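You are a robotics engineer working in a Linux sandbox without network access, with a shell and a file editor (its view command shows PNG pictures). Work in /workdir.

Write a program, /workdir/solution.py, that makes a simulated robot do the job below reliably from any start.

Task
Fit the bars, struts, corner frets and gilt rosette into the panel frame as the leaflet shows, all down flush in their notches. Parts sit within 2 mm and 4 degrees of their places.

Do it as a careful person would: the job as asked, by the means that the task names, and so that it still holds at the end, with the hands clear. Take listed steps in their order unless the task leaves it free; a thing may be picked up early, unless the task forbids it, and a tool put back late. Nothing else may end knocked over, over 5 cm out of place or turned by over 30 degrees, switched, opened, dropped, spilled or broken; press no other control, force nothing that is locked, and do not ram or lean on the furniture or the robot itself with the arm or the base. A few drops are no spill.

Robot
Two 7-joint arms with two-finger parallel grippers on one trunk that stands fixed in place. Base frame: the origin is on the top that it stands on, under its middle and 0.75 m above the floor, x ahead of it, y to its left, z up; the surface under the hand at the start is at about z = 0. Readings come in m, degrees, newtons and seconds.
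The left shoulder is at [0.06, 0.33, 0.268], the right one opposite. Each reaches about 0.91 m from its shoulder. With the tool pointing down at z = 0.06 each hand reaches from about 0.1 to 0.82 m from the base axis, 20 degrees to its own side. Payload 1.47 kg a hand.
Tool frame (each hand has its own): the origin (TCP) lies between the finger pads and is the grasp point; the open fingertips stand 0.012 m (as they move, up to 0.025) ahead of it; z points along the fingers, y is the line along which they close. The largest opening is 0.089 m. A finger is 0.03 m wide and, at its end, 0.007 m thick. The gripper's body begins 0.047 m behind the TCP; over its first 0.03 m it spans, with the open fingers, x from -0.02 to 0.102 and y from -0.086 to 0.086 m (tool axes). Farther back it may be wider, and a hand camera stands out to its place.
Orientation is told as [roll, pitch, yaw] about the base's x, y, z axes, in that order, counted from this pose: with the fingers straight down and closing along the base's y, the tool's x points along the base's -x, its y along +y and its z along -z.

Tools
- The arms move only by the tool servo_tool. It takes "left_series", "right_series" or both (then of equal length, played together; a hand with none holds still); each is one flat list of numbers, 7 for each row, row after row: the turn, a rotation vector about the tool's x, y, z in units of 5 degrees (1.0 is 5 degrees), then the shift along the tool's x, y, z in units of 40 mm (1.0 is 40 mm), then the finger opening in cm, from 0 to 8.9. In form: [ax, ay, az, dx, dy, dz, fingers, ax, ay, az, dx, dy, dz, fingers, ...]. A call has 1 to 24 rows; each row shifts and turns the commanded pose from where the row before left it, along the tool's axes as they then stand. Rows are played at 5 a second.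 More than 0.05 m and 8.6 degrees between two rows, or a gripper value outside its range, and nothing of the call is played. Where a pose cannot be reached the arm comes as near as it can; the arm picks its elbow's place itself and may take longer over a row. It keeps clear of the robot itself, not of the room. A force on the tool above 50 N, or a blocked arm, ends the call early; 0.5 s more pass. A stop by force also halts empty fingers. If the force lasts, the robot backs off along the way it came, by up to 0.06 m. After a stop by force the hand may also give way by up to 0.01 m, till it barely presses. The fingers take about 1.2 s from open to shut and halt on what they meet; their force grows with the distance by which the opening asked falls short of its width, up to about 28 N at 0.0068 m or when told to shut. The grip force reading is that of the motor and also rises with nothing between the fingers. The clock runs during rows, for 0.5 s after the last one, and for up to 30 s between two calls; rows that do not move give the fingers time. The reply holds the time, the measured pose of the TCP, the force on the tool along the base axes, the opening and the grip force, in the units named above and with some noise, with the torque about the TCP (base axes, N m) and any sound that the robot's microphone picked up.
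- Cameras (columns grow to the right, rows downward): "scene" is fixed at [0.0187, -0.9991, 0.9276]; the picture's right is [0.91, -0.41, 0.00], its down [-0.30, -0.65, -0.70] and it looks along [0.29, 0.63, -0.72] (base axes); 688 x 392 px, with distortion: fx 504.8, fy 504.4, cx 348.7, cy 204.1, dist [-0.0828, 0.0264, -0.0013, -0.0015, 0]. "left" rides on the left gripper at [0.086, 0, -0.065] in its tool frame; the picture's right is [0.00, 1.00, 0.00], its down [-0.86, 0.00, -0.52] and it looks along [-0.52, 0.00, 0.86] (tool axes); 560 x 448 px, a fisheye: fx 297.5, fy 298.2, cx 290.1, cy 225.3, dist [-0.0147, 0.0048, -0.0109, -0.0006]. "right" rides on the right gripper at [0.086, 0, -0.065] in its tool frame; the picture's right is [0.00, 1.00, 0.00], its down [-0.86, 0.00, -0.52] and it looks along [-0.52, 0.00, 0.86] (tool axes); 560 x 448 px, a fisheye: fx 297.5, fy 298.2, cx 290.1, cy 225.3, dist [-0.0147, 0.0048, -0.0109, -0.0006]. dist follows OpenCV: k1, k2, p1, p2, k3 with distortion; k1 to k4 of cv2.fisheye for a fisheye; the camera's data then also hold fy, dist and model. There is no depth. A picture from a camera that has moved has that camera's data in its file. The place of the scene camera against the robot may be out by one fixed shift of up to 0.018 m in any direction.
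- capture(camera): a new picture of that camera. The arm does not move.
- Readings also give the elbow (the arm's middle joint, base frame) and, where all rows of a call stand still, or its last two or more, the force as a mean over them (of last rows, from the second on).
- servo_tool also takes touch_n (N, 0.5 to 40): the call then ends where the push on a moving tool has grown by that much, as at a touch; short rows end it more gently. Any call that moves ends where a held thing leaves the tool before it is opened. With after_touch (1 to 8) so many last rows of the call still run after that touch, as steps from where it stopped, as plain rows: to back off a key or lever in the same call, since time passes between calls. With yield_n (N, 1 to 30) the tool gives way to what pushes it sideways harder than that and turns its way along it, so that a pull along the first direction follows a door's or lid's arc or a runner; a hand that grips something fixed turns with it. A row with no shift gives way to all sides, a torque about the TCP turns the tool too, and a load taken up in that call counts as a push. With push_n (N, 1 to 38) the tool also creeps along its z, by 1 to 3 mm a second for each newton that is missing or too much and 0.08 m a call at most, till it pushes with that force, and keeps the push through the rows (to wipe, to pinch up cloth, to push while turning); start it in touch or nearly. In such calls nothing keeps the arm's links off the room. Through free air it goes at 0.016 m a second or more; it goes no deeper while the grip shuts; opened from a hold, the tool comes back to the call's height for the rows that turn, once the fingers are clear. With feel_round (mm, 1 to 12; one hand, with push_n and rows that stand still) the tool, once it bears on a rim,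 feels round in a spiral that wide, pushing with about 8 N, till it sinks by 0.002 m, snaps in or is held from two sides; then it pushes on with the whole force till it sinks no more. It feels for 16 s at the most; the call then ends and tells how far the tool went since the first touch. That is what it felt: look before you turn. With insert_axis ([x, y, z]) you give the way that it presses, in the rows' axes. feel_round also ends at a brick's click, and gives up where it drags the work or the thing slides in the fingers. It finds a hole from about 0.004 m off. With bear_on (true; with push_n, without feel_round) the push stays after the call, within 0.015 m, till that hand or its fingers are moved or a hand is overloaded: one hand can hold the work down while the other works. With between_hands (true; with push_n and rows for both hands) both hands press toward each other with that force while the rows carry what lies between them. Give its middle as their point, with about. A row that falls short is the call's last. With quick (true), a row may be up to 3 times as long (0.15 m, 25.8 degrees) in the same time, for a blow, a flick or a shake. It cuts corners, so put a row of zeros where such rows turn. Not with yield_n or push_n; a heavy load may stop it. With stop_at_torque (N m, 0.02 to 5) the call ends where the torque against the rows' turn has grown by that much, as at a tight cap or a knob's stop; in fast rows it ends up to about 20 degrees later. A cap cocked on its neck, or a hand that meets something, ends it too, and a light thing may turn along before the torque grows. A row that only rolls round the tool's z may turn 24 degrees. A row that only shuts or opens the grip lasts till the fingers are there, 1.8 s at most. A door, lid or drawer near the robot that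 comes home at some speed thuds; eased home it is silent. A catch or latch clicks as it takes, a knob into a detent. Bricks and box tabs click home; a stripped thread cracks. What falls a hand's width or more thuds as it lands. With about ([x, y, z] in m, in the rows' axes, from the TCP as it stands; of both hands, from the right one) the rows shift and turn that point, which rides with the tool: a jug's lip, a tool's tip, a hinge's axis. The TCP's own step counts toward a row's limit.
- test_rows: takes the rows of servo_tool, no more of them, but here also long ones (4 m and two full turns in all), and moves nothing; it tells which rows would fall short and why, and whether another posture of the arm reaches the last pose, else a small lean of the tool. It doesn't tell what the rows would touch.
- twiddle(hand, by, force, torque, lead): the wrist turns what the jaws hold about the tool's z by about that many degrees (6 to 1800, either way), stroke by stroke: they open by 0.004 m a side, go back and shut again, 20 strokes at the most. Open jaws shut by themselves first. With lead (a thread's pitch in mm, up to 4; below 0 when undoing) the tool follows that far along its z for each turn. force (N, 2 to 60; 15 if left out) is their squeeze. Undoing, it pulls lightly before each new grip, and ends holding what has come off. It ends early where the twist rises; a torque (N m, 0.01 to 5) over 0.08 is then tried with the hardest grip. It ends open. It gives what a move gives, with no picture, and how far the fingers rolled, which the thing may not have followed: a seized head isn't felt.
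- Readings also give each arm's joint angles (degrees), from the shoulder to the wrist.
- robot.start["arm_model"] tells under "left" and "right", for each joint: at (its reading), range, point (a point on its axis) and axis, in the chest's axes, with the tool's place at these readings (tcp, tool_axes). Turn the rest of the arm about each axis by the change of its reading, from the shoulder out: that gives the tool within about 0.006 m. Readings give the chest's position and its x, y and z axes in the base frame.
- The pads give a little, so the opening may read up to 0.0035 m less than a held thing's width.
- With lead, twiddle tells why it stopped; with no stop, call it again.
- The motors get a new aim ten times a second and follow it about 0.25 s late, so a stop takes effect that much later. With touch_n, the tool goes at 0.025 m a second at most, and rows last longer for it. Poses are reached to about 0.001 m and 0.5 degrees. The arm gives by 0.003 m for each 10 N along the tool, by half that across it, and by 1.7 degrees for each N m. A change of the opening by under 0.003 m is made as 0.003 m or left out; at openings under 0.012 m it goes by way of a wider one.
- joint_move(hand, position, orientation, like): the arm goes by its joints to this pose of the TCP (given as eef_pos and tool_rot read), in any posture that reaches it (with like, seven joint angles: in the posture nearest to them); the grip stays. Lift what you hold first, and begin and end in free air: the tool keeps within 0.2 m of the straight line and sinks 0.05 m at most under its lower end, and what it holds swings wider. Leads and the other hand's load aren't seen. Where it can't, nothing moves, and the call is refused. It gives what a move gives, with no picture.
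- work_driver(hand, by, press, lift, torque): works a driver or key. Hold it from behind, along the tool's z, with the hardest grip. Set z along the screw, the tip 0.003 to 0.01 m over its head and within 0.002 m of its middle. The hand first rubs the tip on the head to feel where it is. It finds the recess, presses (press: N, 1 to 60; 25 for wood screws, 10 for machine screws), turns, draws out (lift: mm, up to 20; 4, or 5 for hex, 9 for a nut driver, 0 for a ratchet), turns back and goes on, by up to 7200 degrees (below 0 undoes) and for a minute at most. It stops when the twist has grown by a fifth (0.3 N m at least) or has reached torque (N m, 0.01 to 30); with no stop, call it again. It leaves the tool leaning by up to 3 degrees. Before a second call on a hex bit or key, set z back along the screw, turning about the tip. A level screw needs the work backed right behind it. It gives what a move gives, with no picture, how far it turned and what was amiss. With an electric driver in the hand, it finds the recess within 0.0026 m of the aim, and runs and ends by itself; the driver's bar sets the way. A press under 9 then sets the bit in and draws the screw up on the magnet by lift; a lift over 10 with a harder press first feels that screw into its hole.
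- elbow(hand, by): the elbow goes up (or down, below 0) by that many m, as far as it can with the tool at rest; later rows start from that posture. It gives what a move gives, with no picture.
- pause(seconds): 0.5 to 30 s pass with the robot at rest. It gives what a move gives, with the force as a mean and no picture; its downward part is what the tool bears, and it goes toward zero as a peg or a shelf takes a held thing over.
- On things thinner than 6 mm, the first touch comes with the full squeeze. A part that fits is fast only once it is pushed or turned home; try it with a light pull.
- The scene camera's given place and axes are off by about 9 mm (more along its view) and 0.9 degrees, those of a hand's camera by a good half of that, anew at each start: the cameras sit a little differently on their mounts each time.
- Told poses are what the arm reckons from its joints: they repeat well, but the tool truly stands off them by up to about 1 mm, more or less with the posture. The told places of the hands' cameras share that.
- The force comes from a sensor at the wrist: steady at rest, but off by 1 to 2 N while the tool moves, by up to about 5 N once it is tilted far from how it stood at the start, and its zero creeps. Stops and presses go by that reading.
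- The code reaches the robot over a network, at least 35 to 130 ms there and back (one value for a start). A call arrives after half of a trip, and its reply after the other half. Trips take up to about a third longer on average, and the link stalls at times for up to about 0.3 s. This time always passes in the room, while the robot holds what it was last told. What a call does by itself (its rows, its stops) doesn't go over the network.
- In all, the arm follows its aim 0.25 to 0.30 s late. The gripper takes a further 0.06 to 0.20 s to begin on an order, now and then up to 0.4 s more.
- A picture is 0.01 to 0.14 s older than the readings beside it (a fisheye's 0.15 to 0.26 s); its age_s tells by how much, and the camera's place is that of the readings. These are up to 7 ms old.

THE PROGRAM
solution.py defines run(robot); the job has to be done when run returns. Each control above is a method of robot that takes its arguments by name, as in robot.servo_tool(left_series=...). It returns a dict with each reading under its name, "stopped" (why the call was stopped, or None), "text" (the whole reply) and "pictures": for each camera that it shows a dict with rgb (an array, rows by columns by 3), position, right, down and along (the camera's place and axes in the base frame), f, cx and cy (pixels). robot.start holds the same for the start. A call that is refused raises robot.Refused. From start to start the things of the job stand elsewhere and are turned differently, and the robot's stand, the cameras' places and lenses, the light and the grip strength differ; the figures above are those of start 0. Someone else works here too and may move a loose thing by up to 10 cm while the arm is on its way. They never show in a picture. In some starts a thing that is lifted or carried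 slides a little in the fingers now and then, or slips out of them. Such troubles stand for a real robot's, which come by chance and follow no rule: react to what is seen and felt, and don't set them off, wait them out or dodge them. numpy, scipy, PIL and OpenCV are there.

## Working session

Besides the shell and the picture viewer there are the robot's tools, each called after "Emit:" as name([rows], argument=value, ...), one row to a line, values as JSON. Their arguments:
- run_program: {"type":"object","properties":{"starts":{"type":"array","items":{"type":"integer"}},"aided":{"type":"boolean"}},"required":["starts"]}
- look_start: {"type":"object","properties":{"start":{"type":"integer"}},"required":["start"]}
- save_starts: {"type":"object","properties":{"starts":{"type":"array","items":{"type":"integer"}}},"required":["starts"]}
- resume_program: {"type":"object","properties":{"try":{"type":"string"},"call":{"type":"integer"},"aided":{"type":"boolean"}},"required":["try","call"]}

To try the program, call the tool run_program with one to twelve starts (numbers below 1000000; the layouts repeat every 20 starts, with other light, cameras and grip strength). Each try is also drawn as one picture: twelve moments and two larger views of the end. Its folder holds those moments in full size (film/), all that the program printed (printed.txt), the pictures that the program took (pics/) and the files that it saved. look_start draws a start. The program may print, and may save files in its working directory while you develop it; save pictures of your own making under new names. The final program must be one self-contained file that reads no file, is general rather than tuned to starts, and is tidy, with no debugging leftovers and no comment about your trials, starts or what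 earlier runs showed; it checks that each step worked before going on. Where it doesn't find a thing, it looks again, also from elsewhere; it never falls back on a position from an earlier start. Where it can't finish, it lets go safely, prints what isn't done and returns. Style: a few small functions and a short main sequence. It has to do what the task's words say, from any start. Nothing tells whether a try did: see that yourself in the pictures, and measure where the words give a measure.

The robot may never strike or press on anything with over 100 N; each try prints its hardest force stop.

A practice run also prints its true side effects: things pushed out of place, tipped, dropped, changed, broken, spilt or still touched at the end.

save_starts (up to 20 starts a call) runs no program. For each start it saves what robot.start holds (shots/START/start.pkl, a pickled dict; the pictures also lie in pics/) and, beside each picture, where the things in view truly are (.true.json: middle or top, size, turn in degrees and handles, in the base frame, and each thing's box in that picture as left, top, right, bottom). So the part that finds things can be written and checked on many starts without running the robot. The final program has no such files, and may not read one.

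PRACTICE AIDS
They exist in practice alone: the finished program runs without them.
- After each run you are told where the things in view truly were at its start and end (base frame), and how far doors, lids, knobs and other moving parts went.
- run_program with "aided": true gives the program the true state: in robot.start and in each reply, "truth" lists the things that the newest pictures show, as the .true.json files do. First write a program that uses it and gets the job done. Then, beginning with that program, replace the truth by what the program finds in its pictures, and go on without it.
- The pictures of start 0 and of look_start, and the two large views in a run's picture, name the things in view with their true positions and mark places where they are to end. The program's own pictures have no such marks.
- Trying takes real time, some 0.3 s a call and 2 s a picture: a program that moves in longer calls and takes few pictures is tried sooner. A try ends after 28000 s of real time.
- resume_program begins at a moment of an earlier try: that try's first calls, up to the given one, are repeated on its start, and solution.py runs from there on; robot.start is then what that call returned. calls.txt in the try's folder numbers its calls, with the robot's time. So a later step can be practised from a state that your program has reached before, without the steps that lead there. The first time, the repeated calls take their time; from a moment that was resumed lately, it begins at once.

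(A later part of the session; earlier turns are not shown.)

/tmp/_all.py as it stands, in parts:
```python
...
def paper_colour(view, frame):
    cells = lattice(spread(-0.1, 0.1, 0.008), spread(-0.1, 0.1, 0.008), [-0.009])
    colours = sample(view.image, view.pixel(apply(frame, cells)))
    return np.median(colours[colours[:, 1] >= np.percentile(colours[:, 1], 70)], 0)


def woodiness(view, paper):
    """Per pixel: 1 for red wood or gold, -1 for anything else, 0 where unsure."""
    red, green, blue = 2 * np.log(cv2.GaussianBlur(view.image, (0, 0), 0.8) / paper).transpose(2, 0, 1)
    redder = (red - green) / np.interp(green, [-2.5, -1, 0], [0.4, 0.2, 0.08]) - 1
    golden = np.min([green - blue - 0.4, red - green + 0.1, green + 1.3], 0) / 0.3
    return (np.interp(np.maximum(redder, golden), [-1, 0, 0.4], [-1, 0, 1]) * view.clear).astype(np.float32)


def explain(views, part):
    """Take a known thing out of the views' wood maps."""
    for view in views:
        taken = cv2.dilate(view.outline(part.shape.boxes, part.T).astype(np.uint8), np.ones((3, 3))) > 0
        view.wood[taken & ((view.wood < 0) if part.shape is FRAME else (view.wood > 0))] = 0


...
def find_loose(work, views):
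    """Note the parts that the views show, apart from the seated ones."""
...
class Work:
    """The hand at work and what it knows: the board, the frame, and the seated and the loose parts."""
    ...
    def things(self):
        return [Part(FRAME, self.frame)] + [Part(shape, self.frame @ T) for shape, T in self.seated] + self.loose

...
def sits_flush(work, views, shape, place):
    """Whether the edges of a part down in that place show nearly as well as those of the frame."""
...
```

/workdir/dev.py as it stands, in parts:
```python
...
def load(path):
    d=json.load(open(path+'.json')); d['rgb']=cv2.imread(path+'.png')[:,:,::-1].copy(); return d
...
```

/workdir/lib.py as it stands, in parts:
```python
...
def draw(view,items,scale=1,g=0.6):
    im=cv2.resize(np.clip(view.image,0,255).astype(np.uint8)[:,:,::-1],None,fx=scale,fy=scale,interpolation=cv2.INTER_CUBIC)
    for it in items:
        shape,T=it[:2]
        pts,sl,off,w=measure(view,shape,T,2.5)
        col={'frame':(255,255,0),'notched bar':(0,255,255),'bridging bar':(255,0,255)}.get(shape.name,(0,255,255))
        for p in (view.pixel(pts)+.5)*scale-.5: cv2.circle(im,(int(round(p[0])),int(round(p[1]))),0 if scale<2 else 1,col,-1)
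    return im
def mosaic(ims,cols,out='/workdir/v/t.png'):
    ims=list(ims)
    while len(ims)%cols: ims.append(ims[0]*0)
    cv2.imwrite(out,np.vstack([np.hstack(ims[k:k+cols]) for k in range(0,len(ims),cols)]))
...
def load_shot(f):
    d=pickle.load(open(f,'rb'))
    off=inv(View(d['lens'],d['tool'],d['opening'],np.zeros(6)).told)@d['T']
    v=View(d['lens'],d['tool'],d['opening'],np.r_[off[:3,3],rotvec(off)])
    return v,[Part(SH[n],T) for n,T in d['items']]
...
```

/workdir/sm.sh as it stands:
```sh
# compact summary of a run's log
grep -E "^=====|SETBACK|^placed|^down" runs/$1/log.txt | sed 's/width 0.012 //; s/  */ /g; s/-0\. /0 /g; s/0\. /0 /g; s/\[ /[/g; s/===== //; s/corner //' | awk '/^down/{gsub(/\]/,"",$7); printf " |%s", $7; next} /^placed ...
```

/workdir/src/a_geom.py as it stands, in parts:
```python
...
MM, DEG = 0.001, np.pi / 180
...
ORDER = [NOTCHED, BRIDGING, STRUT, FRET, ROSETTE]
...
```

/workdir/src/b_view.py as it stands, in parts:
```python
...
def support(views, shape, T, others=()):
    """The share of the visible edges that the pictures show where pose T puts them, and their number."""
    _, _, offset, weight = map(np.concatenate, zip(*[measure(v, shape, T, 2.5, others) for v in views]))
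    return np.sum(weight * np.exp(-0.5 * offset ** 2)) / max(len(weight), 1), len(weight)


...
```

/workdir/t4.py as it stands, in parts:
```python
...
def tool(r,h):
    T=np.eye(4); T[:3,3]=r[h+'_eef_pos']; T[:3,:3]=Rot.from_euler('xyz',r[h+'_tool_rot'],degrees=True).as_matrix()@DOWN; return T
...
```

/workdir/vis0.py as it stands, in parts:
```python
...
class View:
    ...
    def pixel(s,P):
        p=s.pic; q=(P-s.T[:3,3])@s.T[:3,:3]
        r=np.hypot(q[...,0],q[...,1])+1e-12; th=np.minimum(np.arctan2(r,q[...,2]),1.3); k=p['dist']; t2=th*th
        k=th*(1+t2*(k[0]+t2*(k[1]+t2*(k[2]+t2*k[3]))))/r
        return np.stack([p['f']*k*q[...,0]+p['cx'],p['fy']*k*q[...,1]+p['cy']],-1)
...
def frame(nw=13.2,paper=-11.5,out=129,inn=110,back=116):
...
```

```bash
cd /workdir; for s in 16 1 10; do echo "## $s"; sh sm.sh 028_start$s | cut -c1-170 | tail -22; echo; grep "found" runs/028_start$s/log.txt | tail -8; done; cat t22.py t25.py lib.py
```

```text
## 16
fret seat cost 6.728 open 0.024 lift 0.005 tips [0 23.5 4.5] [0 0 -1.] at [343.83 -444.68 21. ] [0 0 1.] t 1085.5
DROP fret 0.99 [-77.31 68.19 53.81] [0.01 -0.04 87.25]
SETBACK staged drop 1107.8
fret seat cost 8.141 open 0.024 lift 0.005 tips [0 23.5 4.5] [0 0 -1.] at [319.1 -2.05 25. ] [0 0 1.] t 1162.7 |15.81 |5.17 => True
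fret SHIFT cost 22.476 open 0.024 lift 0.004 tips [0 17.64 1.7 ] [0 -0.9 -0.43] at [312.92 -160.36 21.89] [0 1. 0.01] t 1232.6
fret seat cost 7.273 open 0.024 lift 0.005 tips [0 23.5 4.5] [0 0 -1.] at [386.31 -307.12 21. ] [0 0 1.] t 1280.2
SETBACK the fingers met something 1290.5
fret seat cost 7.9 open 0.024 lift 0.005 tips [0 23.5 4.5] [0 0 -1.] at [382.69 -304.94 21. ] [0 0 1.] t 1341.5
DROP fret 0.9 [-81.36 -92.78 39.17] [0.07 -0.08 -156.82]
SETBACK staged drop 1391.7
fret SHIFT cost 15.013 open 0.024 lift 0.0 tips [0 18.39 -4.56] [0 -0.73 0.69] at [312.81 -149.24 26.28] [0 0.57 -0.82] t 1447.1
fret seat cost 26.992 open 0.024 lift 0.004 tips [0 9.61 11.81] [0 -0.91 -0.42] at [396.78 -299.49 18. ] [0 1. 0.] t 1504.9 |6.79 |4.42 => True
rosette seat cost 5.897 width 0.037 open 0.049 lift 0.0 tips [5.8 5.8 10.1] [0.15 0.15 -0.98] at [250.65 -379.16 21. ] [0 0 1.] t 1564.
DROP rosette 0.6 [-52.25 -118.93 30.18] [-3.92 -1.6 146.15]
SETBACK staged drop 1582.5
SETBACK the right hand finds no rosette to take 190.5
SETBACK the left hand finds no rosette to take 1659.7
SETBACK the right hand finds no rosette to take 1727.2
SETBACK the left hand finds no rosette to take 1808.4
SETBACK the right hand finds no rosette to take 1874.6
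SETBACK the left hand finds no rosette to take 1946.1
SETBACK the right hand finds no rosette to take 2017.8

   found corner fret [319.1   -2.05  25.  ] [0. 0. 1.] 0.736
   found rosette [ 250.64 -378.64   21.  ] [ 0. -0.  1.] 0.767
   found corner fret [ 312.92 -160.36   21.89] [0.   1.   0.01] 0.657
   found corner fret [ 382.69 -304.94   21.  ] [0. 0. 1.] 0.732
   found rosette [ 250.71 -378.88   21.  ] [-0. -0.  1.] 0.771
   found corner fret [ 312.81 -149.24   26.28] [-0.    0.57 -0.82] 0.698
   found rosette [ 250.65 -379.16   21.  ] [-0.  0.  1.] 0.73
   found rosette [ 337.37 -193.04   42.87] [ 0.01  0.   -1.  ] 0.421
## 1
notched bar seat cost 0.367 open 0.024 lift 0.0 tips [-21. 0 -5.] [0 0 -1.] at [397.44 308.84 21. ] [0 0 1.] t 58.3 |-0.08 => True
notched bar seat cost 0.486 open 0.024 lift 0.0 tips [-21. 0 -5.] [0 0 -1.] at [397.7 209.09 21. ] [0 0 1.] t 107.5 |-0.13 => True
bridging bar seat cost 0.543 open 0.024 lift 0.0 tips [15. 0 -5.] [0 0 -1.] at [387.54 258.99 21. ] [0 0 1.] t 138.2 |-0.42 => True
bridging bar seat cost 0.672 open 0.024 lift 0.0 tips [15. 0 -5.] [0 0 -1.] at [407.82 358.67 21. ] [0 0 1.] t 167.1 |-0.49 => True
SETBACK the left hand finds no strut to take 8.2
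strut seat cost 0.161 open 0.024 lift 0.0 tips [0 0 -5.] [0 0 -1.] at [382.89 -307.43 21. ] [0 0 1.] t 249.6 |7.37 |0.18 => True
strut seat cost 0.244 open 0.024 lift 0.0 tips [0 0 -5.] [0 0 -1.] at [457.82 -303.19 21. ] [0 0 1.] t 307.9
DROP strut 0.68 [23.19 -56.31 38.93] [-0.12 0 68.24]
SETBACK staged drop 321.6
strut seat cost 0.82 open 0.024 lift 0.0 tips [0 0 -5.] [0 0 -1.] at [492.99 -205.63 21. ] [0 0 1.] t 372.2 |9.97 |2.36 => True
strut seat cost 0.901 open 0.024 lift 0.0 tips [0 0 -5.] [0 0 -1.] at [493.03 -155.65 21. ] [0 0 1.] t 438.2 |0.04 => True
SETBACK the right hand finds no strut to take 200.4
SETBACK the left hand finds no strut to take 472.5
SETBACK the right hand finds no strut to take 550.8
SETBACK the left hand finds no strut to take 632.8
SETBACK the right hand finds no strut to take 714.9
SETBACK the left hand finds no strut to take 798.1
SETBACK the right hand finds no strut to take 875.1
SETBACK the left hand finds no strut to take 957.4

   found rosette [ 233.18 -329.91   21.  ] [-0.  0.  1.] 0.74
   found corner fret [ 345.1  -161.84   21.  ] [-0.  0.  1.] 0.714
   found corner fret [ 578.66 -358.34    9.85] [0.01 0.41 0.91] 0.751
   found corner fret [ 403.09 -230.82   21.  ] [-0. -0.  1.] 0.661
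   found rosette [ 233.15 -329.74   21.  ] [-0.  0.  1.] 0.748
   found corner fret [ 345.33 -161.75   21.  ] [-0. -0.  1.] 0.709
   found corner fret [ 251.45 -162.66   21.  ] [-0. -0.  1.] 0.739
   found corner fret [ 578.16 -358.48   10.65] [0.01 0.41 0.91] 0.753
## 10
strut SHIFT cost 15.995 width 0.018 open 0.03 lift 0.0 tips [19.72 1.98 0 ] [-0.14 0.99 0 ] at [452.12 -112.88 33.81] [0.34 -0.93 0.15]
strut seat cost 19.697 open 0.024 lift 0.0 tips [0 0 4.5] [0 0 -1.] at [306.41 -431.52 9. ] [0 0 1.] t 558.0
DROP strut 0.99 [-78.97 -9.87 38.9 ] [-0.04 -0.01 0.06]
SETBACK staged drop 594.8
strut seat cost 2.531 open 0.024 lift 0.0 tips [0.08 0 0.5 ] [0.02 0 -1. ] at [308.51 -29.61 30.33] [-0.02 -0.58 0.82] t 644.0 |7.11 |-0.17 => True
fret seat cost 6.011 open 0.024 lift 0.005 tips [23.5 0 4.5] [0 0 -1.] at [372.25 -201.48 21. ] [0 0 1.] t 690.8
DROP fret 0.43 [25.13 -133.61 38.96] [0.06 0.07 -90.02]
SETBACK staged drop 710.1
fret seat cost 6.235 open 0.024 lift 0.005 tips [0 23.5 4.5] [0 0 -1.] at [435.57 -164.09 21. ] [0 0 1.] t 762.1 |7.86 |4.52 => True
fret seat cost 6.574 open 0.024 lift 0.005 tips [0 23.5 4.5] [0 0 -1.] at [397.51 -323.21 21. ] [0 0 1.] t 821.5 |7.78 |5.62 => True
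fret seat cost 7.03 open 0.024 lift 0.005 tips [0 23.5 4.5] [0 0 -1.] at [224.47 -184.49 21. ] [0 0 1.] t 866.1
DROP fret 0.55 [-30.03 -113.4 38.94] [0.01 -0.03 -102.95]
SETBACK staged drop 882.7
fret seat cost 20.554 open 0.024 lift 0.005 tips [23.5 0 4.5] [0 0 -1.] at [388.95 -450.25 9. ] [0 0 1.] t 931.1 |4.45 => True
SETBACK the right hand finds no fret to take 207.5
SETBACK the left hand finds no fret to take 990.5
SETBACK the right hand finds no fret to take 1052.8
SETBACK the left hand finds no fret to take 1112.8
SETBACK the right hand finds no fret to take 1176.0
SETBACK the left hand finds no fret to take 1238.7
SETBACK the right hand finds no fret to take 1299.2
SETBACK the left hand finds no fret to take 1361.3

   found corner fret [ 224.47 -184.49   21.  ] [ 0. -0.  1.] 0.727
   found corner fret [ 435.57 -164.09   21.  ] [-0. -0.  1.] 0.637
   found rosette [ 237.99 -345.26   21.  ] [-0.  0.  1.] 0.698
   found corner fret [ 388.95 -450.25    9.  ] [-0. -0.  1.] 0.714
   found rosette [ 237.62 -345.03   21.  ] [-0.  0.  1.] 0.722
   found rosette [ 237.49 -345.3    21.  ] [-0.  0.  1.] 0.689
   found rosette [ 237.41 -344.69   21.  ] [ 0. -0.  1.] 0.716
   found rosette [ 237.65 -344.97   21.  ] [0. 0. 1.] 0.712
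from lib import *
ims=[]
for a in sys.argv[2:]:
    run,n=a.split(':')
    v,items=load_shot(glob.glob(f'runs/{run[:3]}_start{run[3:]}/s{int(n):03d}_*.pkl')[0])
    c=v.pixel(apply(items[0].T,items[0].shape.middle[None]))[0].astype(int)
    im=draw(v,items[:1],2.5)
    x,y=max(c[0]-100,0),max(c[1]-80,0)
    im=im[int(y*2.5):int(y*2.5)+400,int(x*2.5):int(x*2.5)+500].copy()
    cv2.putText(im,a,(4,14),0,0.5,(0,0,255),1); ims.append(im)
mosaic(ims,int(sys.argv[1]))
# plans for the last survey of a run
from lib import *
class R: pass
run=sys.argv[1]; r=R(); r.start=pickle.load(open('shots/5/start.pkl','rb'))
fs=sorted(glob.glob(f'runs/{run}/s*_survey.pkl'))
for f in fs[-1:]+fs[-7:-6]:
    v,items=load_shot(f)
    n=int(f.split('/s')[-1][:3]); v0,it0=load_shot(sorted(g for g in glob.glob(f'runs/{run}/s*_frame.pkl') if int(g.split('/s')[-1][:3])<n)[-1])
    w=Work(r)
    if v.tool[1,3]>it0[0].T[1,3]: w.hand,w.other=w.other,w.hand
    w.frame=w.board=it0[0].T
    w.seated=[(p.shape,min(p.shape.places,key=lambda T:norm((w.frame@T-p.T)[:3,3]))) for p in it0[1:]]
    w.loose=list(items); t=time.time()
    g,ts=plan_next(w,w.missing()[0])
    print(w.hand.name,w.missing()[0].name,round(g.cost,1),ts,g.part and (g.width,g.opening,(g.tool@pose(UP*fingertip(g.width)))[:3,3]*1e3,g.target[2,:3]),round(time.time()-t))
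    if g.part and not ts:
        w.loose=[p for p in w.loose if p is not g.part]+[Part(g.part.shape,g.target)]
        g,ts=plan_next(w,w.missing()[0]); print('   then',round(g.cost,1),ts,g.part and (g.width,g.target[2,:3]))
import pickle, json, sys, time, glob
_src=''.join(open(f'/workdir/src/{n}').read() for n in sorted(__import__('os').listdir('/workdir/src')) if n[1]=='_' and n.endswith('.py'))
open('/tmp/_all.py','w').write(_src)
exec(compile(_src,'/tmp/_all.py','exec'))
np.set_printoptions(precision=2, suppress=True, linewidth=170)
def draw(view,items,scale=1,g=0.6):
    im=cv2.resize(np.clip(view.image,0,255).astype(np.uint8)[:,:,::-1],None,fx=scale,fy=scale,interpolation=cv2.INTER_CUBIC)
    for it in items:
        shape,T=it[:2]
        pts,sl,off,w=measure(view,shape,T,2.5)
        col={'frame':(255,255,0),'notched bar':(0,255,255),'bridging bar':(255,0,255)}.get(shape.name,(0,255,255))
        for p in (view.pixel(pts)+.5)*scale-.5: cv2.circle(im,(int(round(p[0])),int(round(p[1]))),0 if scale<2 else 1,col,-1)
    return im
def mosaic(ims,cols,out='/workdir/v/t.png'):
    ims=list(ims)
    while len(ims)%cols: ims.append(ims[0]*0)
    cv2.imwrite(out,np.vstack([np.hstack(ims[k:k+cols]) for k in range(0,len(ims),cols)]))
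def log(*a): pass
def shot(*a): pass
SH={s.name:s for s in ORDER+[FRAME]}
def load_shot(f):
    d=pickle.load(open(f,'rb'))
    off=inv(View(d['lens'],d['tool'],d['opening'],np.zeros(6)).told)@d['T']
    v=View(d['lens'],d['tool'],d['opening'],np.r_[off[:3,3],rotvec(off)])
    return v,[Part(SH[n],T) for n,T in d['items']]
def run_views(run, hand, numbers, mount, opening=0.089):
    """views rebuilt from a run's saved pictures"""
    from PIL import Image
    run=glob.glob(f'/workdir/runs/{run}*')[0]; out=[]
    for n in numbers:
        lens=json.load(open(f'{run}/pics/{n:03d}_{hand}.json')); lens['rgb']=np.array(Image.open(f'{run}/pics/{n:03d}_{hand}.png').convert('RGB'))
        cam=np.eye(4); cam[:3,:3]=np.array([(0,1,0),(-.856,0,-.517),(-.517,0,.856)]).T; cam[:3,3]=(.086,0,-.065)
        told=np.eye(4); told[:3,:3]=np.array([lens[k] for k in ('right','down','along')]).T; told[:3,3]=lens['position']
        out.append(View(lens,told@inv(cam),opening,mount))
    return out
```

```bash
cd /workdir; cat > t27.py <<'E'
# last frame views of runs
from lib import *
ims=[]
for run in sys.argv[1:]:
    fs=sorted(glob.glob(f'runs/{run}/s*_frame.pkl'))[-6:]
    for f in (fs[1],fs[2],fs[4]):
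        v,items=load_shot(f); ims.append(draw(v,[],1))
mosaic(ims,3)
E
python3 t27.py 028_start16 028_start1 028_start10; cat t24.py
```

```text
from lib import *
class R: pass
r=R(); r.start=pickle.load(open('shots/9/start.pkl','rb'))
for hand in ("left",):
  for shape,xy,yaw in ((BRIDGING,(0.3892,0.1154),0),(BRIDGING,(0.3892,0.112),1),(STRUT,(0.39,0.112),0),(STRUT,(0.25,-0.02),90),(FRET,(0.39,0.112),0),(FRET,(0.39,0.13),225),(ROSETTE,(0.39,0.146),0),(BRIDGING,(0.25,-0.02),90),(BRIDGING,(0.527,-0.02),90)):
    w=Work(r)
    if hand=='left': w.hand,w.other=w.other,w.hand
    w.frame=w.board=pose((0.3877,-0.0257,0.025))
    part=Part(shape,pose((*xy,0.021))@spin(yaw)); w.loose=[part]
    t=time.time(); g=Grasp(80,*[None]*6); t1=time.time(); p=plan_shove(w,shape)
    print(hand,shape.name,xy,yaw,'grasp',round(g.cost,1),round(t1-t,1),'shove',p and (p[0][:3,3]*1e3,p[1][:3,3]*1e3,round(lean_and_yaw(p[0])[1]/DEG)),round(time.time()-t1,1))
    if p and g.part is None:
        w.loose=[Part(shape,pose((p[1]-p[0])[:3,3]*(1-0.005/norm((p[1]-p[0])[:3,3])))@part.T)]
        print('    then',plan_next(w,shape)[0].cost)
```

View /workdir/v/t.png

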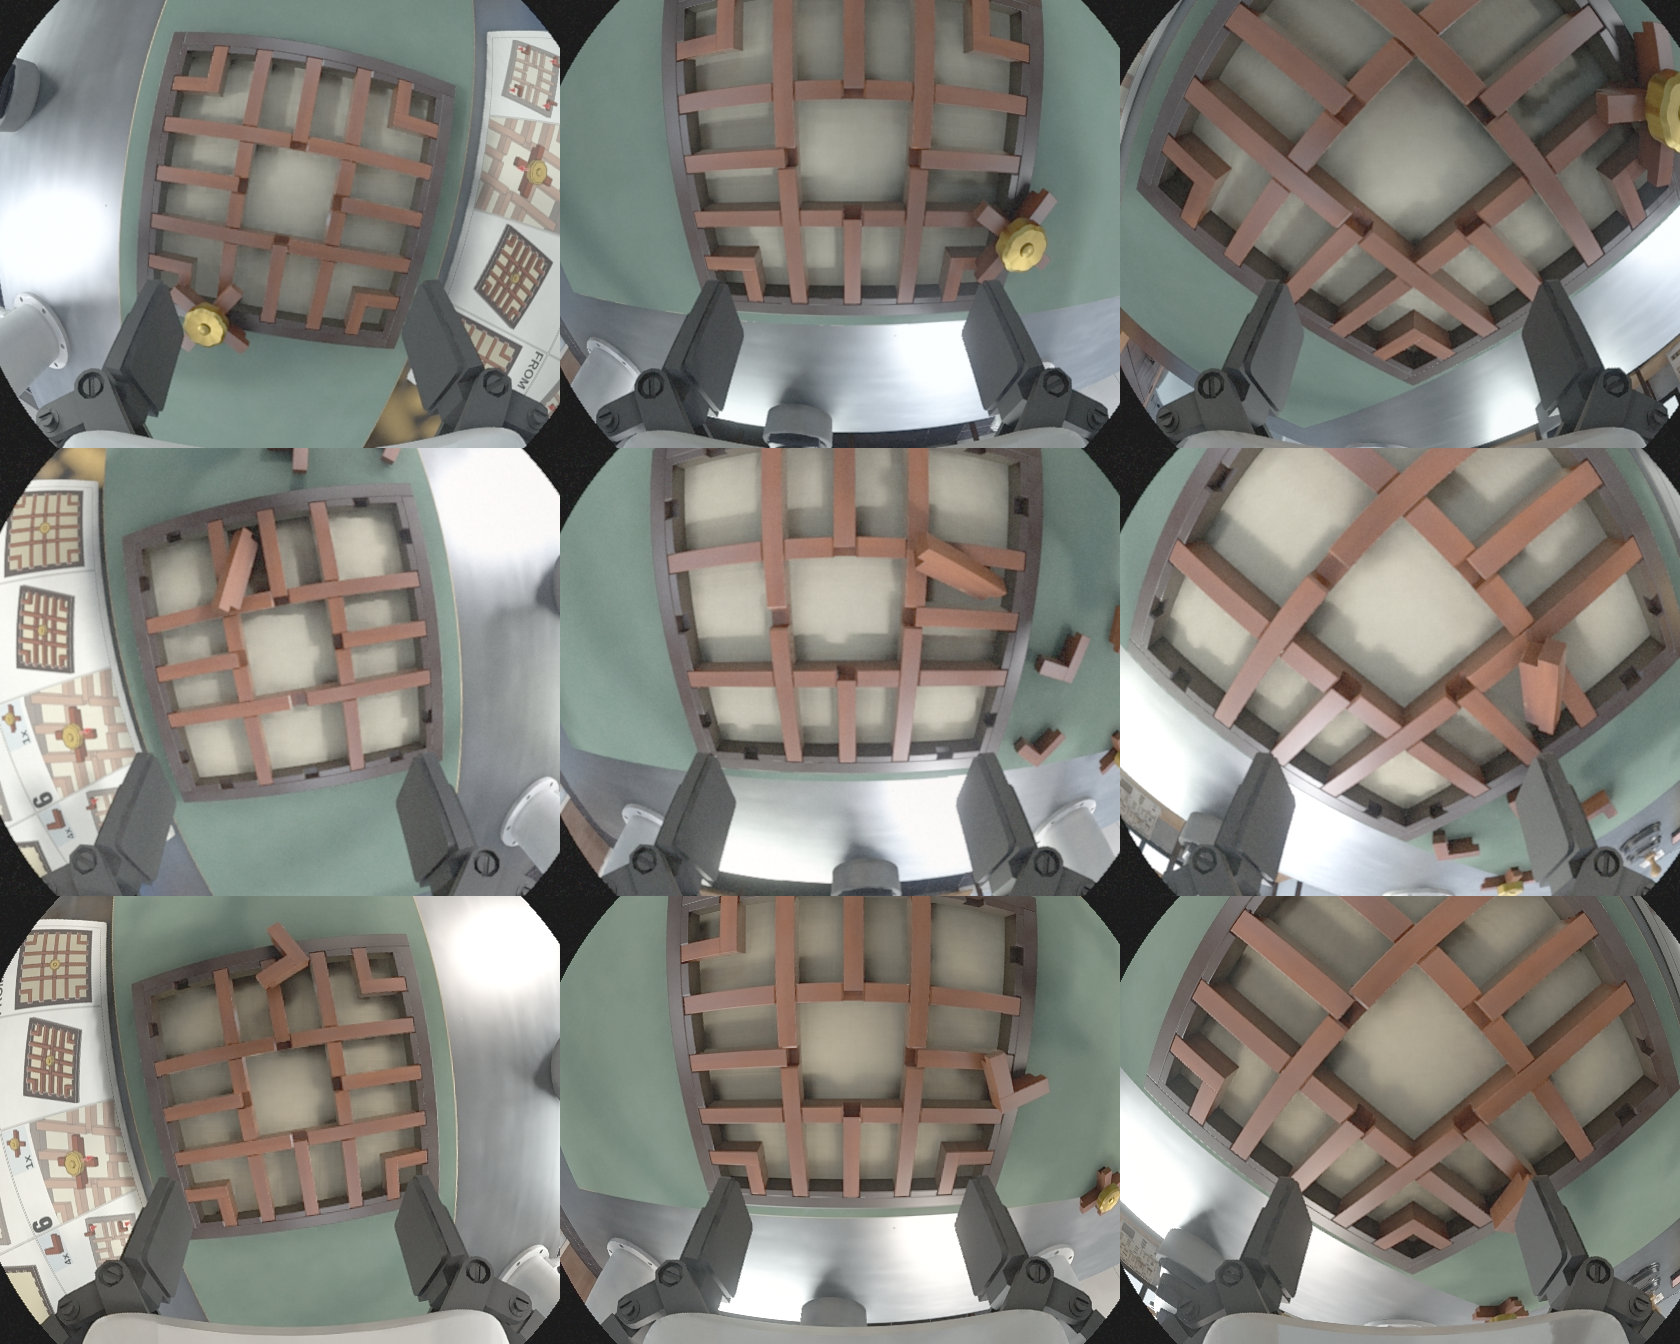

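```bash
cd /workdir; cat > t28.py <<'E'
# re-run the finder on a saved survey: t28.py RUN index [debug]
from lib import *
import lib
class R: pass
def surveys(run):
    fs=sorted(glob.glob(f'runs/{run}/s*.pkl')); out=[]
    for k,f in enumerate(fs):
        if f.endswith('survey.pkl') and fs[k-1].endswith('frame.pkl'): out.append(fs[k-6:k+6])
    return out
def setup(files):
    r=R(); r.start=pickle.load(open('shots/5/start.pkl','rb'))
    loaded=[load_shot(f) for f in files]; views=[v for v,_ in loaded]; it0=loaded[0][1]
    w=Work(r)
    if views[-1].tool[1,3]>it0[0].T[1,3]: w.hand,w.other=w.other,w.hand
    w.frame=w.board=it0[0].T; w.paper=paper_colour(views[1],w.frame)
    w.seated=[(p.shape,min(p.shape.places,key=lambda T:norm((w.frame@T-p.T)[:3,3]))) for p in it0[1:]]
    w.seated=[(shape,T) for shape in ORDER for T in shape.places if sits_flush(w,views[1:6],shape,T)]
    return w,views,loaded[-1][1]
if __name__=='__main__':
    lib.DEBUG=len(sys.argv)>3
    w,views,old=setup(surveys(sys.argv[1])[int(sys.argv[2])]); t=time.time()
    find_loose(w,views)
    print(w.hand.name,len(w.seated),round(time.time()-t),'s')
    for p in w.loose: print('  ',p.shape.name,p.T[:3,3]*1e3,p.T[2,:3],round(support(views,*p,[o for o in w.things() if o is not p])[0],2))
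E
python3 t28.py 028_start10 -1 d | cut -c1-150 | head -70
```

```text
spot [ 369.96 -137.79   40.  ] 0.9230494 [0 1 2 3 5 7]
    True corner fret [ 351.74 -151.35   21.  ] [ 0. -0.  1.] 4844 0.86 0.25 343 62
    True corner fret [ 357.53 -143.55   21.  ] [ 0. -0.  1.] 4803 0.95 0.29 253 77
    True rosette [ 379.5  -145.34   21.  ] [ 0. -0.  1.] 4508 0.69 0.27 277 66
    True rosette [ 378.52 -142.75   21.  ] [0. 0. 1.] 4694 0.74 0.27 291 69
    False corner fret [ 371.75 -156.38   37.33] [ 0.29 -0.96  0.05] 6042 0.99 0.32 448 87
    False corner fret [ 371.47 -154.7    38.56] [-0.96  0.26  0.06] 5695 1.0 0.31 452 79
    False corner fret [ 371.67 -158.31   36.36] [ 0.33 -0.93  0.18] 5990 0.99 0.31 427 83
    False corner fret [ 371.67 -159.02   36.38] [-0.94  0.24 -0.24] 5966 0.98 0.32 422 85
    False rosette [ 351.76 -145.2    28.82] [ 0.51  0.56 -0.66] 6365 0.85 0.23 820 38
    False rosette [ 352.13 -147.44   25.85] [-0.62  0.5  -0.61] 0 0.0 0.23 739 -40
spot [514.03 497.43  10.  ] 0.81877613 [ 7  8 11]
    True rosette [506.34 528.52   9.  ] [ 0. -0.  1.] 5090 0.82 0.26 375 70
    True rosette [505.75 529.75   9.  ] [-0.  0.  1.] 5031 0.82 0.26 373 68
    False rosette [509.82 506.75  37.61] [ 0.92  0.15 -0.35] 5455 0.91 0.27 372 64
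    False rosette [516.5  532.56  22.44] [-0.39  0.44 -0.81] 5406 0.96 0.25 362 57
spot [518.97 532.43  10.  ] 0.7999997 [ 8 11]
    True rosette [520.93 534.04   9.  ] [-0.  0.  1.] 4253 0.82 0.22 280 49
    True rosette [517.88 538.55   9.  ] [-0. -0.  1.] 4377 0.87 0.21 275 47
    False rosette [515.44 529.58  26.37] [-0.35  0.45 -0.82] 5126 0.95 0.24 331 51
    False rosette [514.86 534.39  20.21] [ 0.28 -0.53 -0.81] 0 0.0 0.23 339 -18
spot [488.99 522.39  40.  ] 0.77742434 [ 8 11]
    True rosette [518.58 541.55   9.  ] [0. 0. 1.] 4379 0.89 0.22 272 52
    True rosette [518.83 533.69   9.  ] [-0.  0.  1.] 4367 0.83 0.21 282 47
    False rosette [515.13 526.13  28.83] [ 0.52  0.25 -0.82] 5171 0.93 0.24 325 54
    False rosette [517.2  533.58  20.58] [ 0.46  0.2  -0.86] 0 0.0 0.24 338 -16
spot [509.06 472.42  40.  ] 0.723738 [ 8 11]
    True rosette [518.58 541.62   9.  ] [0. 0. 1.] 4374 0.89 0.22 272 52
    True rosette [515.17 530.64   9.  ] [ 0. -0.  1.] 4267 0.82 0.22 287 48
    False rosette [515.63 530.54  25.8 ] [-0.32  0.46 -0.83] 5187 0.95 0.24 329 52
    False rosette [514.86 526.38  29.37] [-0.5  -0.28 -0.82] 5141 0.94 0.24 325 52
spot [ 349.98 -152.82   20.  ] 0.6314324 [1 2 3 4 5 7]
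    True corner fret [ 350.72 -152.65   21.  ] [ 0. -0.  1.] 4577 0.88 0.25 331 58
    True corner fret [ 355.62 -151.03   21.  ] [ 0. -0.  1.] 4614 0.92 0.28 200 72
    True rosette [ 379.58 -144.97   21.  ] [ 0. -0.  1.] 4221 0.73 0.28 245 65
    True rosette [ 378.36 -142.98   21.  ] [ 0. -0.  1.] 4388 0.78 0.28 261 67
    False corner fret [ 371.54 -157.8    37.05] [ 0.24 -0.94  0.25] 5538 0.99 0.31 399 76
    False corner fret [ 371.55 -156.28   37.28] [-0.96  0.26 -0.12] 5446 1.0 0.31 400 75
    False corner fret [ 364.85 -142.9    16.51] [ 0.91 -0.19 -0.37] 5482 0.92 0.2 288 49
    False corner fret [ 364.89 -142.99   14.3 ] [-0.14  0.91  0.38] 5145 0.91 0.16 294 34
    False rosette [ 352.7  -148.65   26.07] [ 0.58  0.53 -0.62] 5917 0.87 0.22 629 37
    False rosette [ 351.58 -148.6    25.17] [-0.52 -0.58 -0.63] 5984 0.87 0.22 670 36
spot [489.03 492.39  40.  ] 0.57816994 [ 8 11]
    True rosette [516.59 532.23   9.  ] [ 0. -0.  1.] 4361 0.82 0.22 284 51
    True rosette [518.74 541.34   9.  ] [ 0. -0.  1.] 4374 0.89 0.22 272 52
    False rosette [513.88 523.98  28.51] [ 0.69  0.25 -0.68] 0 0.0 0.22 315 -20
    False rosette [506.2  515.5   29.21] [0.8  0.56 0.21] 0 0.0 0.25 349 -14
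spot [534.   512.46  20.  ] 0.5212556 [ 8 11]
    True rosette [516.63 532.39   9.  ] [0. 0. 1.] 4361 0.82 0.22 284 51
    True rosette [517.03 538.82   9.  ] [0. 0. 1.] 4390 0.88 0.2 278 46
    False rosette [513.69 531.7   22.43] [ 0.21 -0.55 -0.81] 0 0.0 0.23 335 -18
    False rosette [514.72 533.14  19.2 ] [-0.33 -0.14 -0.93] 0 0.0 0.23 361 -19
left 11 14 s
```

```bash
cd /workdir; python3 t28.py 028_start1 -1 d | cut -c1-150 | awk '/^spot/{p=($0 ~ /^spot \[ *4[0-4].* -[0-9][0-9]\./)} p' | head -70;  python3 t28.py 028_start16 -1 d | cut -c1-150 | head -24
```

```text
spot [409.7  -63.25  20.  ] 0.9230754 [0 1 2 3 4 5]
    True strut [410.9  -58.39  25.  ] [-0.  0.  1.] 3700 0.97 0.27 478 47
    True strut [413.66 -45.88  25.  ] [ 0. -0.  1.] 3575 0.96 0.29 516 54
    True corner fret [405.97 -66.23  25.  ] [ 0. -0.  1.] 3873 0.97 0.19 564 2
    True corner fret [404.74 -71.03  25.  ] [0. 0. 1.] 3799 0.95 0.23 578 24
    False strut [412.81 -57.8    7.5 ] [ 0.03 -0.95 -0.31] 5074 0.91 0.29 340 64
    False strut [412.57 -58.27   7.84] [ 0.   -0.53  0.85] 4786 0.92 0.25 347 52
    False strut [412.44 -59.82   8.  ] [ 0.07  0.54 -0.84] 5076 0.9 0.23 356 46
    False strut [412.33 -60.95   7.42] [-0.01  0.94  0.33] 4992 0.91 0.27 343 57
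    False strut [414.37 -57.65   7.27] [-0.05  0.61 -0.79] 4787 0.92 0.26 324 53
    False strut [412.95 -60.15   7.99] [ 0.01 -0.79 -0.62] 4966 0.9 0.28 322 60
    False strut [413.48 -58.18   8.19] [-0.02  0.8   0.6 ] 4926 0.9 0.29 316 61
    False strut [413.91 -60.04   7.17] [ 0.   -0.64  0.77] 4798 0.93 0.26 322 57
    False corner fret [417.81 -48.84  15.26] [ 0.91 -0.34  0.24] 5397 0.99 0.27 461 59
    False corner fret [418.32 -48.74  15.14] [-0.37  0.89 -0.26] 4966 0.95 0.27 450 54
    False corner fret [417.96 -46.43  19.  ] [ 0.93 -0.28  0.26] 5312 0.99 0.28 464 64
    False corner fret [417.48 -44.77  18.99] [-0.3   0.92 -0.26] 4841 0.92 0.26 465 49
    False rosette [413.79 -51.72  32.44] [ 0.79 -0.61  0.04] 5955 0.88 0.24 692 48
    False rosette [409.64 -71.57  22.45] [ 0.23  0.46 -0.86] 5948 0.76 0.19 658 20
spot [414.75 -38.26  40.  ] 0.92014784 [1 2 3 4 5 7]
    True strut [416.19 -43.64  25.  ] [-0. -0.  1.] 3502 0.98 0.3 499 60
    True strut [410.79 -56.81  25.  ] [-0.  0.  1.] 3434 0.96 0.26 466 37
    True corner fret [404.42 -68.54  25.  ] [0. 0. 1.] 3880 0.93 0.23 570 26
    True corner fret [405.98 -63.2   25.  ] [0. 0. 1.] 3815 0.96 0.2 539 12
    False strut [410.82 -67.59   5.91] [ 0.   -0.99  0.1 ] 4893 0.93 0.27 370 54
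    False strut [408.93 -68.52   6.37] [0.02 0.33 0.94] 4219 0.89 0.22 405 33
    False strut [409.47 -67.44   5.47] [-0.08 -0.31 -0.95] 0 0.0 0.2 412 -33
    False strut [410.73 -67.1    5.78] [ 0.02  0.99 -0.14] 4791 0.91 0.26 370 51
    False strut [411.56 -69.94  17.04] [-0.4  -0.9   0.19] 4562 0.94 0.25 389 46
    False strut [410.77 -69.05  16.78] [-0.35  0.38  0.85] 4187 0.92 0.22 435 28
    False strut [410.93 -66.48  14.45] [-0.35 -0.39 -0.85] 0 0.0 0.21 392 -28
    False strut [411.56 -67.75  17.07] [-0.46  0.87 -0.17] 4710 0.92 0.25 430 45
    False corner fret [405.82 -65.41  29.71] [ 0.31 -0.84 -0.44] 5026 0.95 0.4 489 103
    False corner fret [405.88 -65.02  30.07] [-0.84  0.31  0.44] 4464 0.96 0.41 486 101
    False corner fret [416.37 -49.44  20.5 ] [-0.05  0.99 -0.15] 4904 1.0 0.3 449 66
    False corner fret [415.65 -51.05  22.12] [0.99 0.03 0.17] 4914 1.0 0.27 470 52
    False rosette [407.38 -65.38  30.05] [-0.69 -0.04 -0.72] 5245 0.7 0.22 657 27
    False rosette [411.74 -61.26  35.7 ] [-0.84  0.54  0.04] 5399 0.82 0.22 649 29
spot [404.65 -88.24  10.  ] 0.68958163 [0 1 2 3 4 7]
    True strut [407.6  -68.54  25.  ] [-0. -0.  1.] 3331 0.95 0.27 589 36
    True strut [410.57 -59.2   21.  ] [-0. -0.  1.] 3517 0.95 0.31 400 61
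    True corner fret [403.51 -70.65  25.  ] [0. 0. 1.] 3858 0.95 0.26 603 41
    True corner fret [405.89 -66.64  25.  ] [ 0. -0.  1.] 3963 0.98 0.23 595 23
    False strut [413.45 -63.54   7.44] [ 0.04  0.83 -0.56] 4752 0.93 0.29 312 60
    False strut [413.06 -64.65   7.75] [ 0.08 -0.57 -0.82] 4729 0.93 0.25 346 50
    False strut [412.83 -65.54   7.72] [0.09 0.57 0.82] 4689 0.94 0.26 330 56
    False strut [413.05 -64.42   7.05] [ 0.06 -0.87  0.49] 4874 0.92 0.29 317 62
    False strut [412.57 -63.17  16.09] [-0.13  0.99 -0.07] 4618 0.95 0.31 364 63
    False strut [413.22 -60.11  14.89] [-0.15 -0.26 -0.95] 4075 0.93 0.24 396 34
    False strut [412.83 -61.6   15.43] [-0.08  0.26  0.96] 3981 0.92 0.23 405 33
    False strut [412.86 -61.67  16.24] [-0.1  -0.99  0.08] 4551 0.95 0.32 334 66
    False corner fret [417.92 -46.49  19.44] [ 0.93 -0.29  0.22] 5171 0.99 0.31 459 72
    False corner fret [417.73 -48.2   18.65] [-0.32  0.91 -0.25] 4879 0.97 0.3 478 66
    False corner fret [420.28 -56.65  10.76] [ 0.91 -0.15  0.4 ] 5126 0.99 0.38 441 96
    False corner fret [420.36 -56.96  10.98] [-0.13  0.9  -0.41] 4653 0.94 0.36 440 81
    False rosette [407.71 -71.04  23.81] [-0.42  0.21 -0.88] 5599 0.71 0.23 726 31
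    False rosette [407.48 -69.99  20.11] [ 0.31  0.44 -0.84] 0 0.0 0.25 697 -29
spot [ 330.82 -198.68   40.  ] 0.9230769 [1 2 3 4 5 6]
    True rosette [ 326.44 -208.04   21.  ] [-0.  0.  1.] 6956 0.77 0.19 238 90
    True rosette [ 328.24 -206.53   21.  ] [ 0. -0.  1.] 6665 0.73 0.13 262 68
    False rosette [ 330.7  -197.03   34.25] [-0.09 -0.94  0.32] 8813 0.86 0.26 592 99
    False rosette [ 336.16 -193.36   39.63] [ 0.27 -0.82  0.51] 8652 0.89 0.27 651 99
spot [ 365.87 -208.5    40.  ] 0.9193106 [ 1  2  6  7  9 10]
    True bridging bar [ 401.32 -196.3    21.  ] [0. 0. 1.] 4370 1.0 0.38 204 89
    True bridging bar [ 375.73 -197.22   21.  ] [ 0. -0.  1.] 4190 1.0 0.43 251 103
    True rosette [ 326.44 -195.88   25.  ] [ 0. -0.  1.] 5400 0.57 0.23 599 49
    True rosette [ 325.81 -192.89   25.  ] [-0. -0.  1.] 5826 0.65 0.24 591 60
    True notched bar [ 400.89 -195.87   21.  ] [0. 0. 1.] 4068 1.0 0.37 185 81
    True notched bar [ 375.48 -196.9    21.  ] [ 0. -0.  1.] 3777 1.0 0.5 151 94
    False rosette [ 337.2  -192.98   42.71] [ 0.01 -0.   -1.  ] 8386 0.87 0.42 1003 205
    False rosette [ 337.55 -193.85   52.7 ] [-0.45 -0.07 -0.89] 8831 0.93 0.32 973 135
spot [ 305.93 -218.82   10.  ] 0.8481667 [1 2 3 4 5 6]
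    True rosette [ 326.45 -207.99   21.  ] [ 0. -0.  1.] 6941 0.77 0.19 237 89
    True rosette [ 326.6  -207.73   21.  ] [-0.  0.  1.] 6908 0.77 0.19 249 87
    False rosette [ 334.89 -197.19   34.59] [ 0.26 -0.92  0.31] 9007 0.88 0.27 649 104
    False rosette [ 329.16 -207.72   32.83] [ 0.55  0.31 -0.77] 8731 0.76 0.23 694 76
spot [579.89 -22.36  30.  ] 0.7832916 [ 0  1  3  7  9 10]
    True rosette [632.07  -1.64   9.  ] [0. 0. 1.] 3711 0.35 0.34 661 91
    True rosette [632.78  -1.67   9.  ] [-0.  0.  1.] 3576 0.34 0.34 658 87
    False notched bar [585.25 -99.96  79.64] [-0.18 -0.17 -0.97] 3776 0.38 0.43 1008 150
    False notched bar [ 586.1  -100.31   80.08] [-0.15 -0.96  0.23] 3475 0.38 0.42 1036 148
```

```bash
cd /workdir; cat > t29.py <<'E'
from t28 import *
ims=[]
for run,c in (('028_start1',(418,-44,37)),('028_start10',(384,-140,43)),('028_start16',(338,-193,50))):
    w,views,old=setup(surveys(run)[-1])
    for v in views: v.wood=woodiness(v,w.paper)
    for t in w.things(): explain(views,t)
    for row in (0,1):
      for v in views[:6]:
        p=v.pixel(np.array(c)[None]*MM)[0]
        im=np.clip(v.image,0,255).astype(np.uint8)[:,:,::-1] if row==0 else cv2.cvtColor(((v.wood+1)*127).astype(np.uint8),cv2.COLOR_GRAY2BGR)
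        ims.append(cv2.resize(cv2.getRectSubPix(np.ascontiguousarray(im),(140,120),(float(p[0]),float(p[1]))),None,fx=1.8,fy=1.8))
mosaic(ims,6)
E
python3 t29.py
```

```text
(no output)
```

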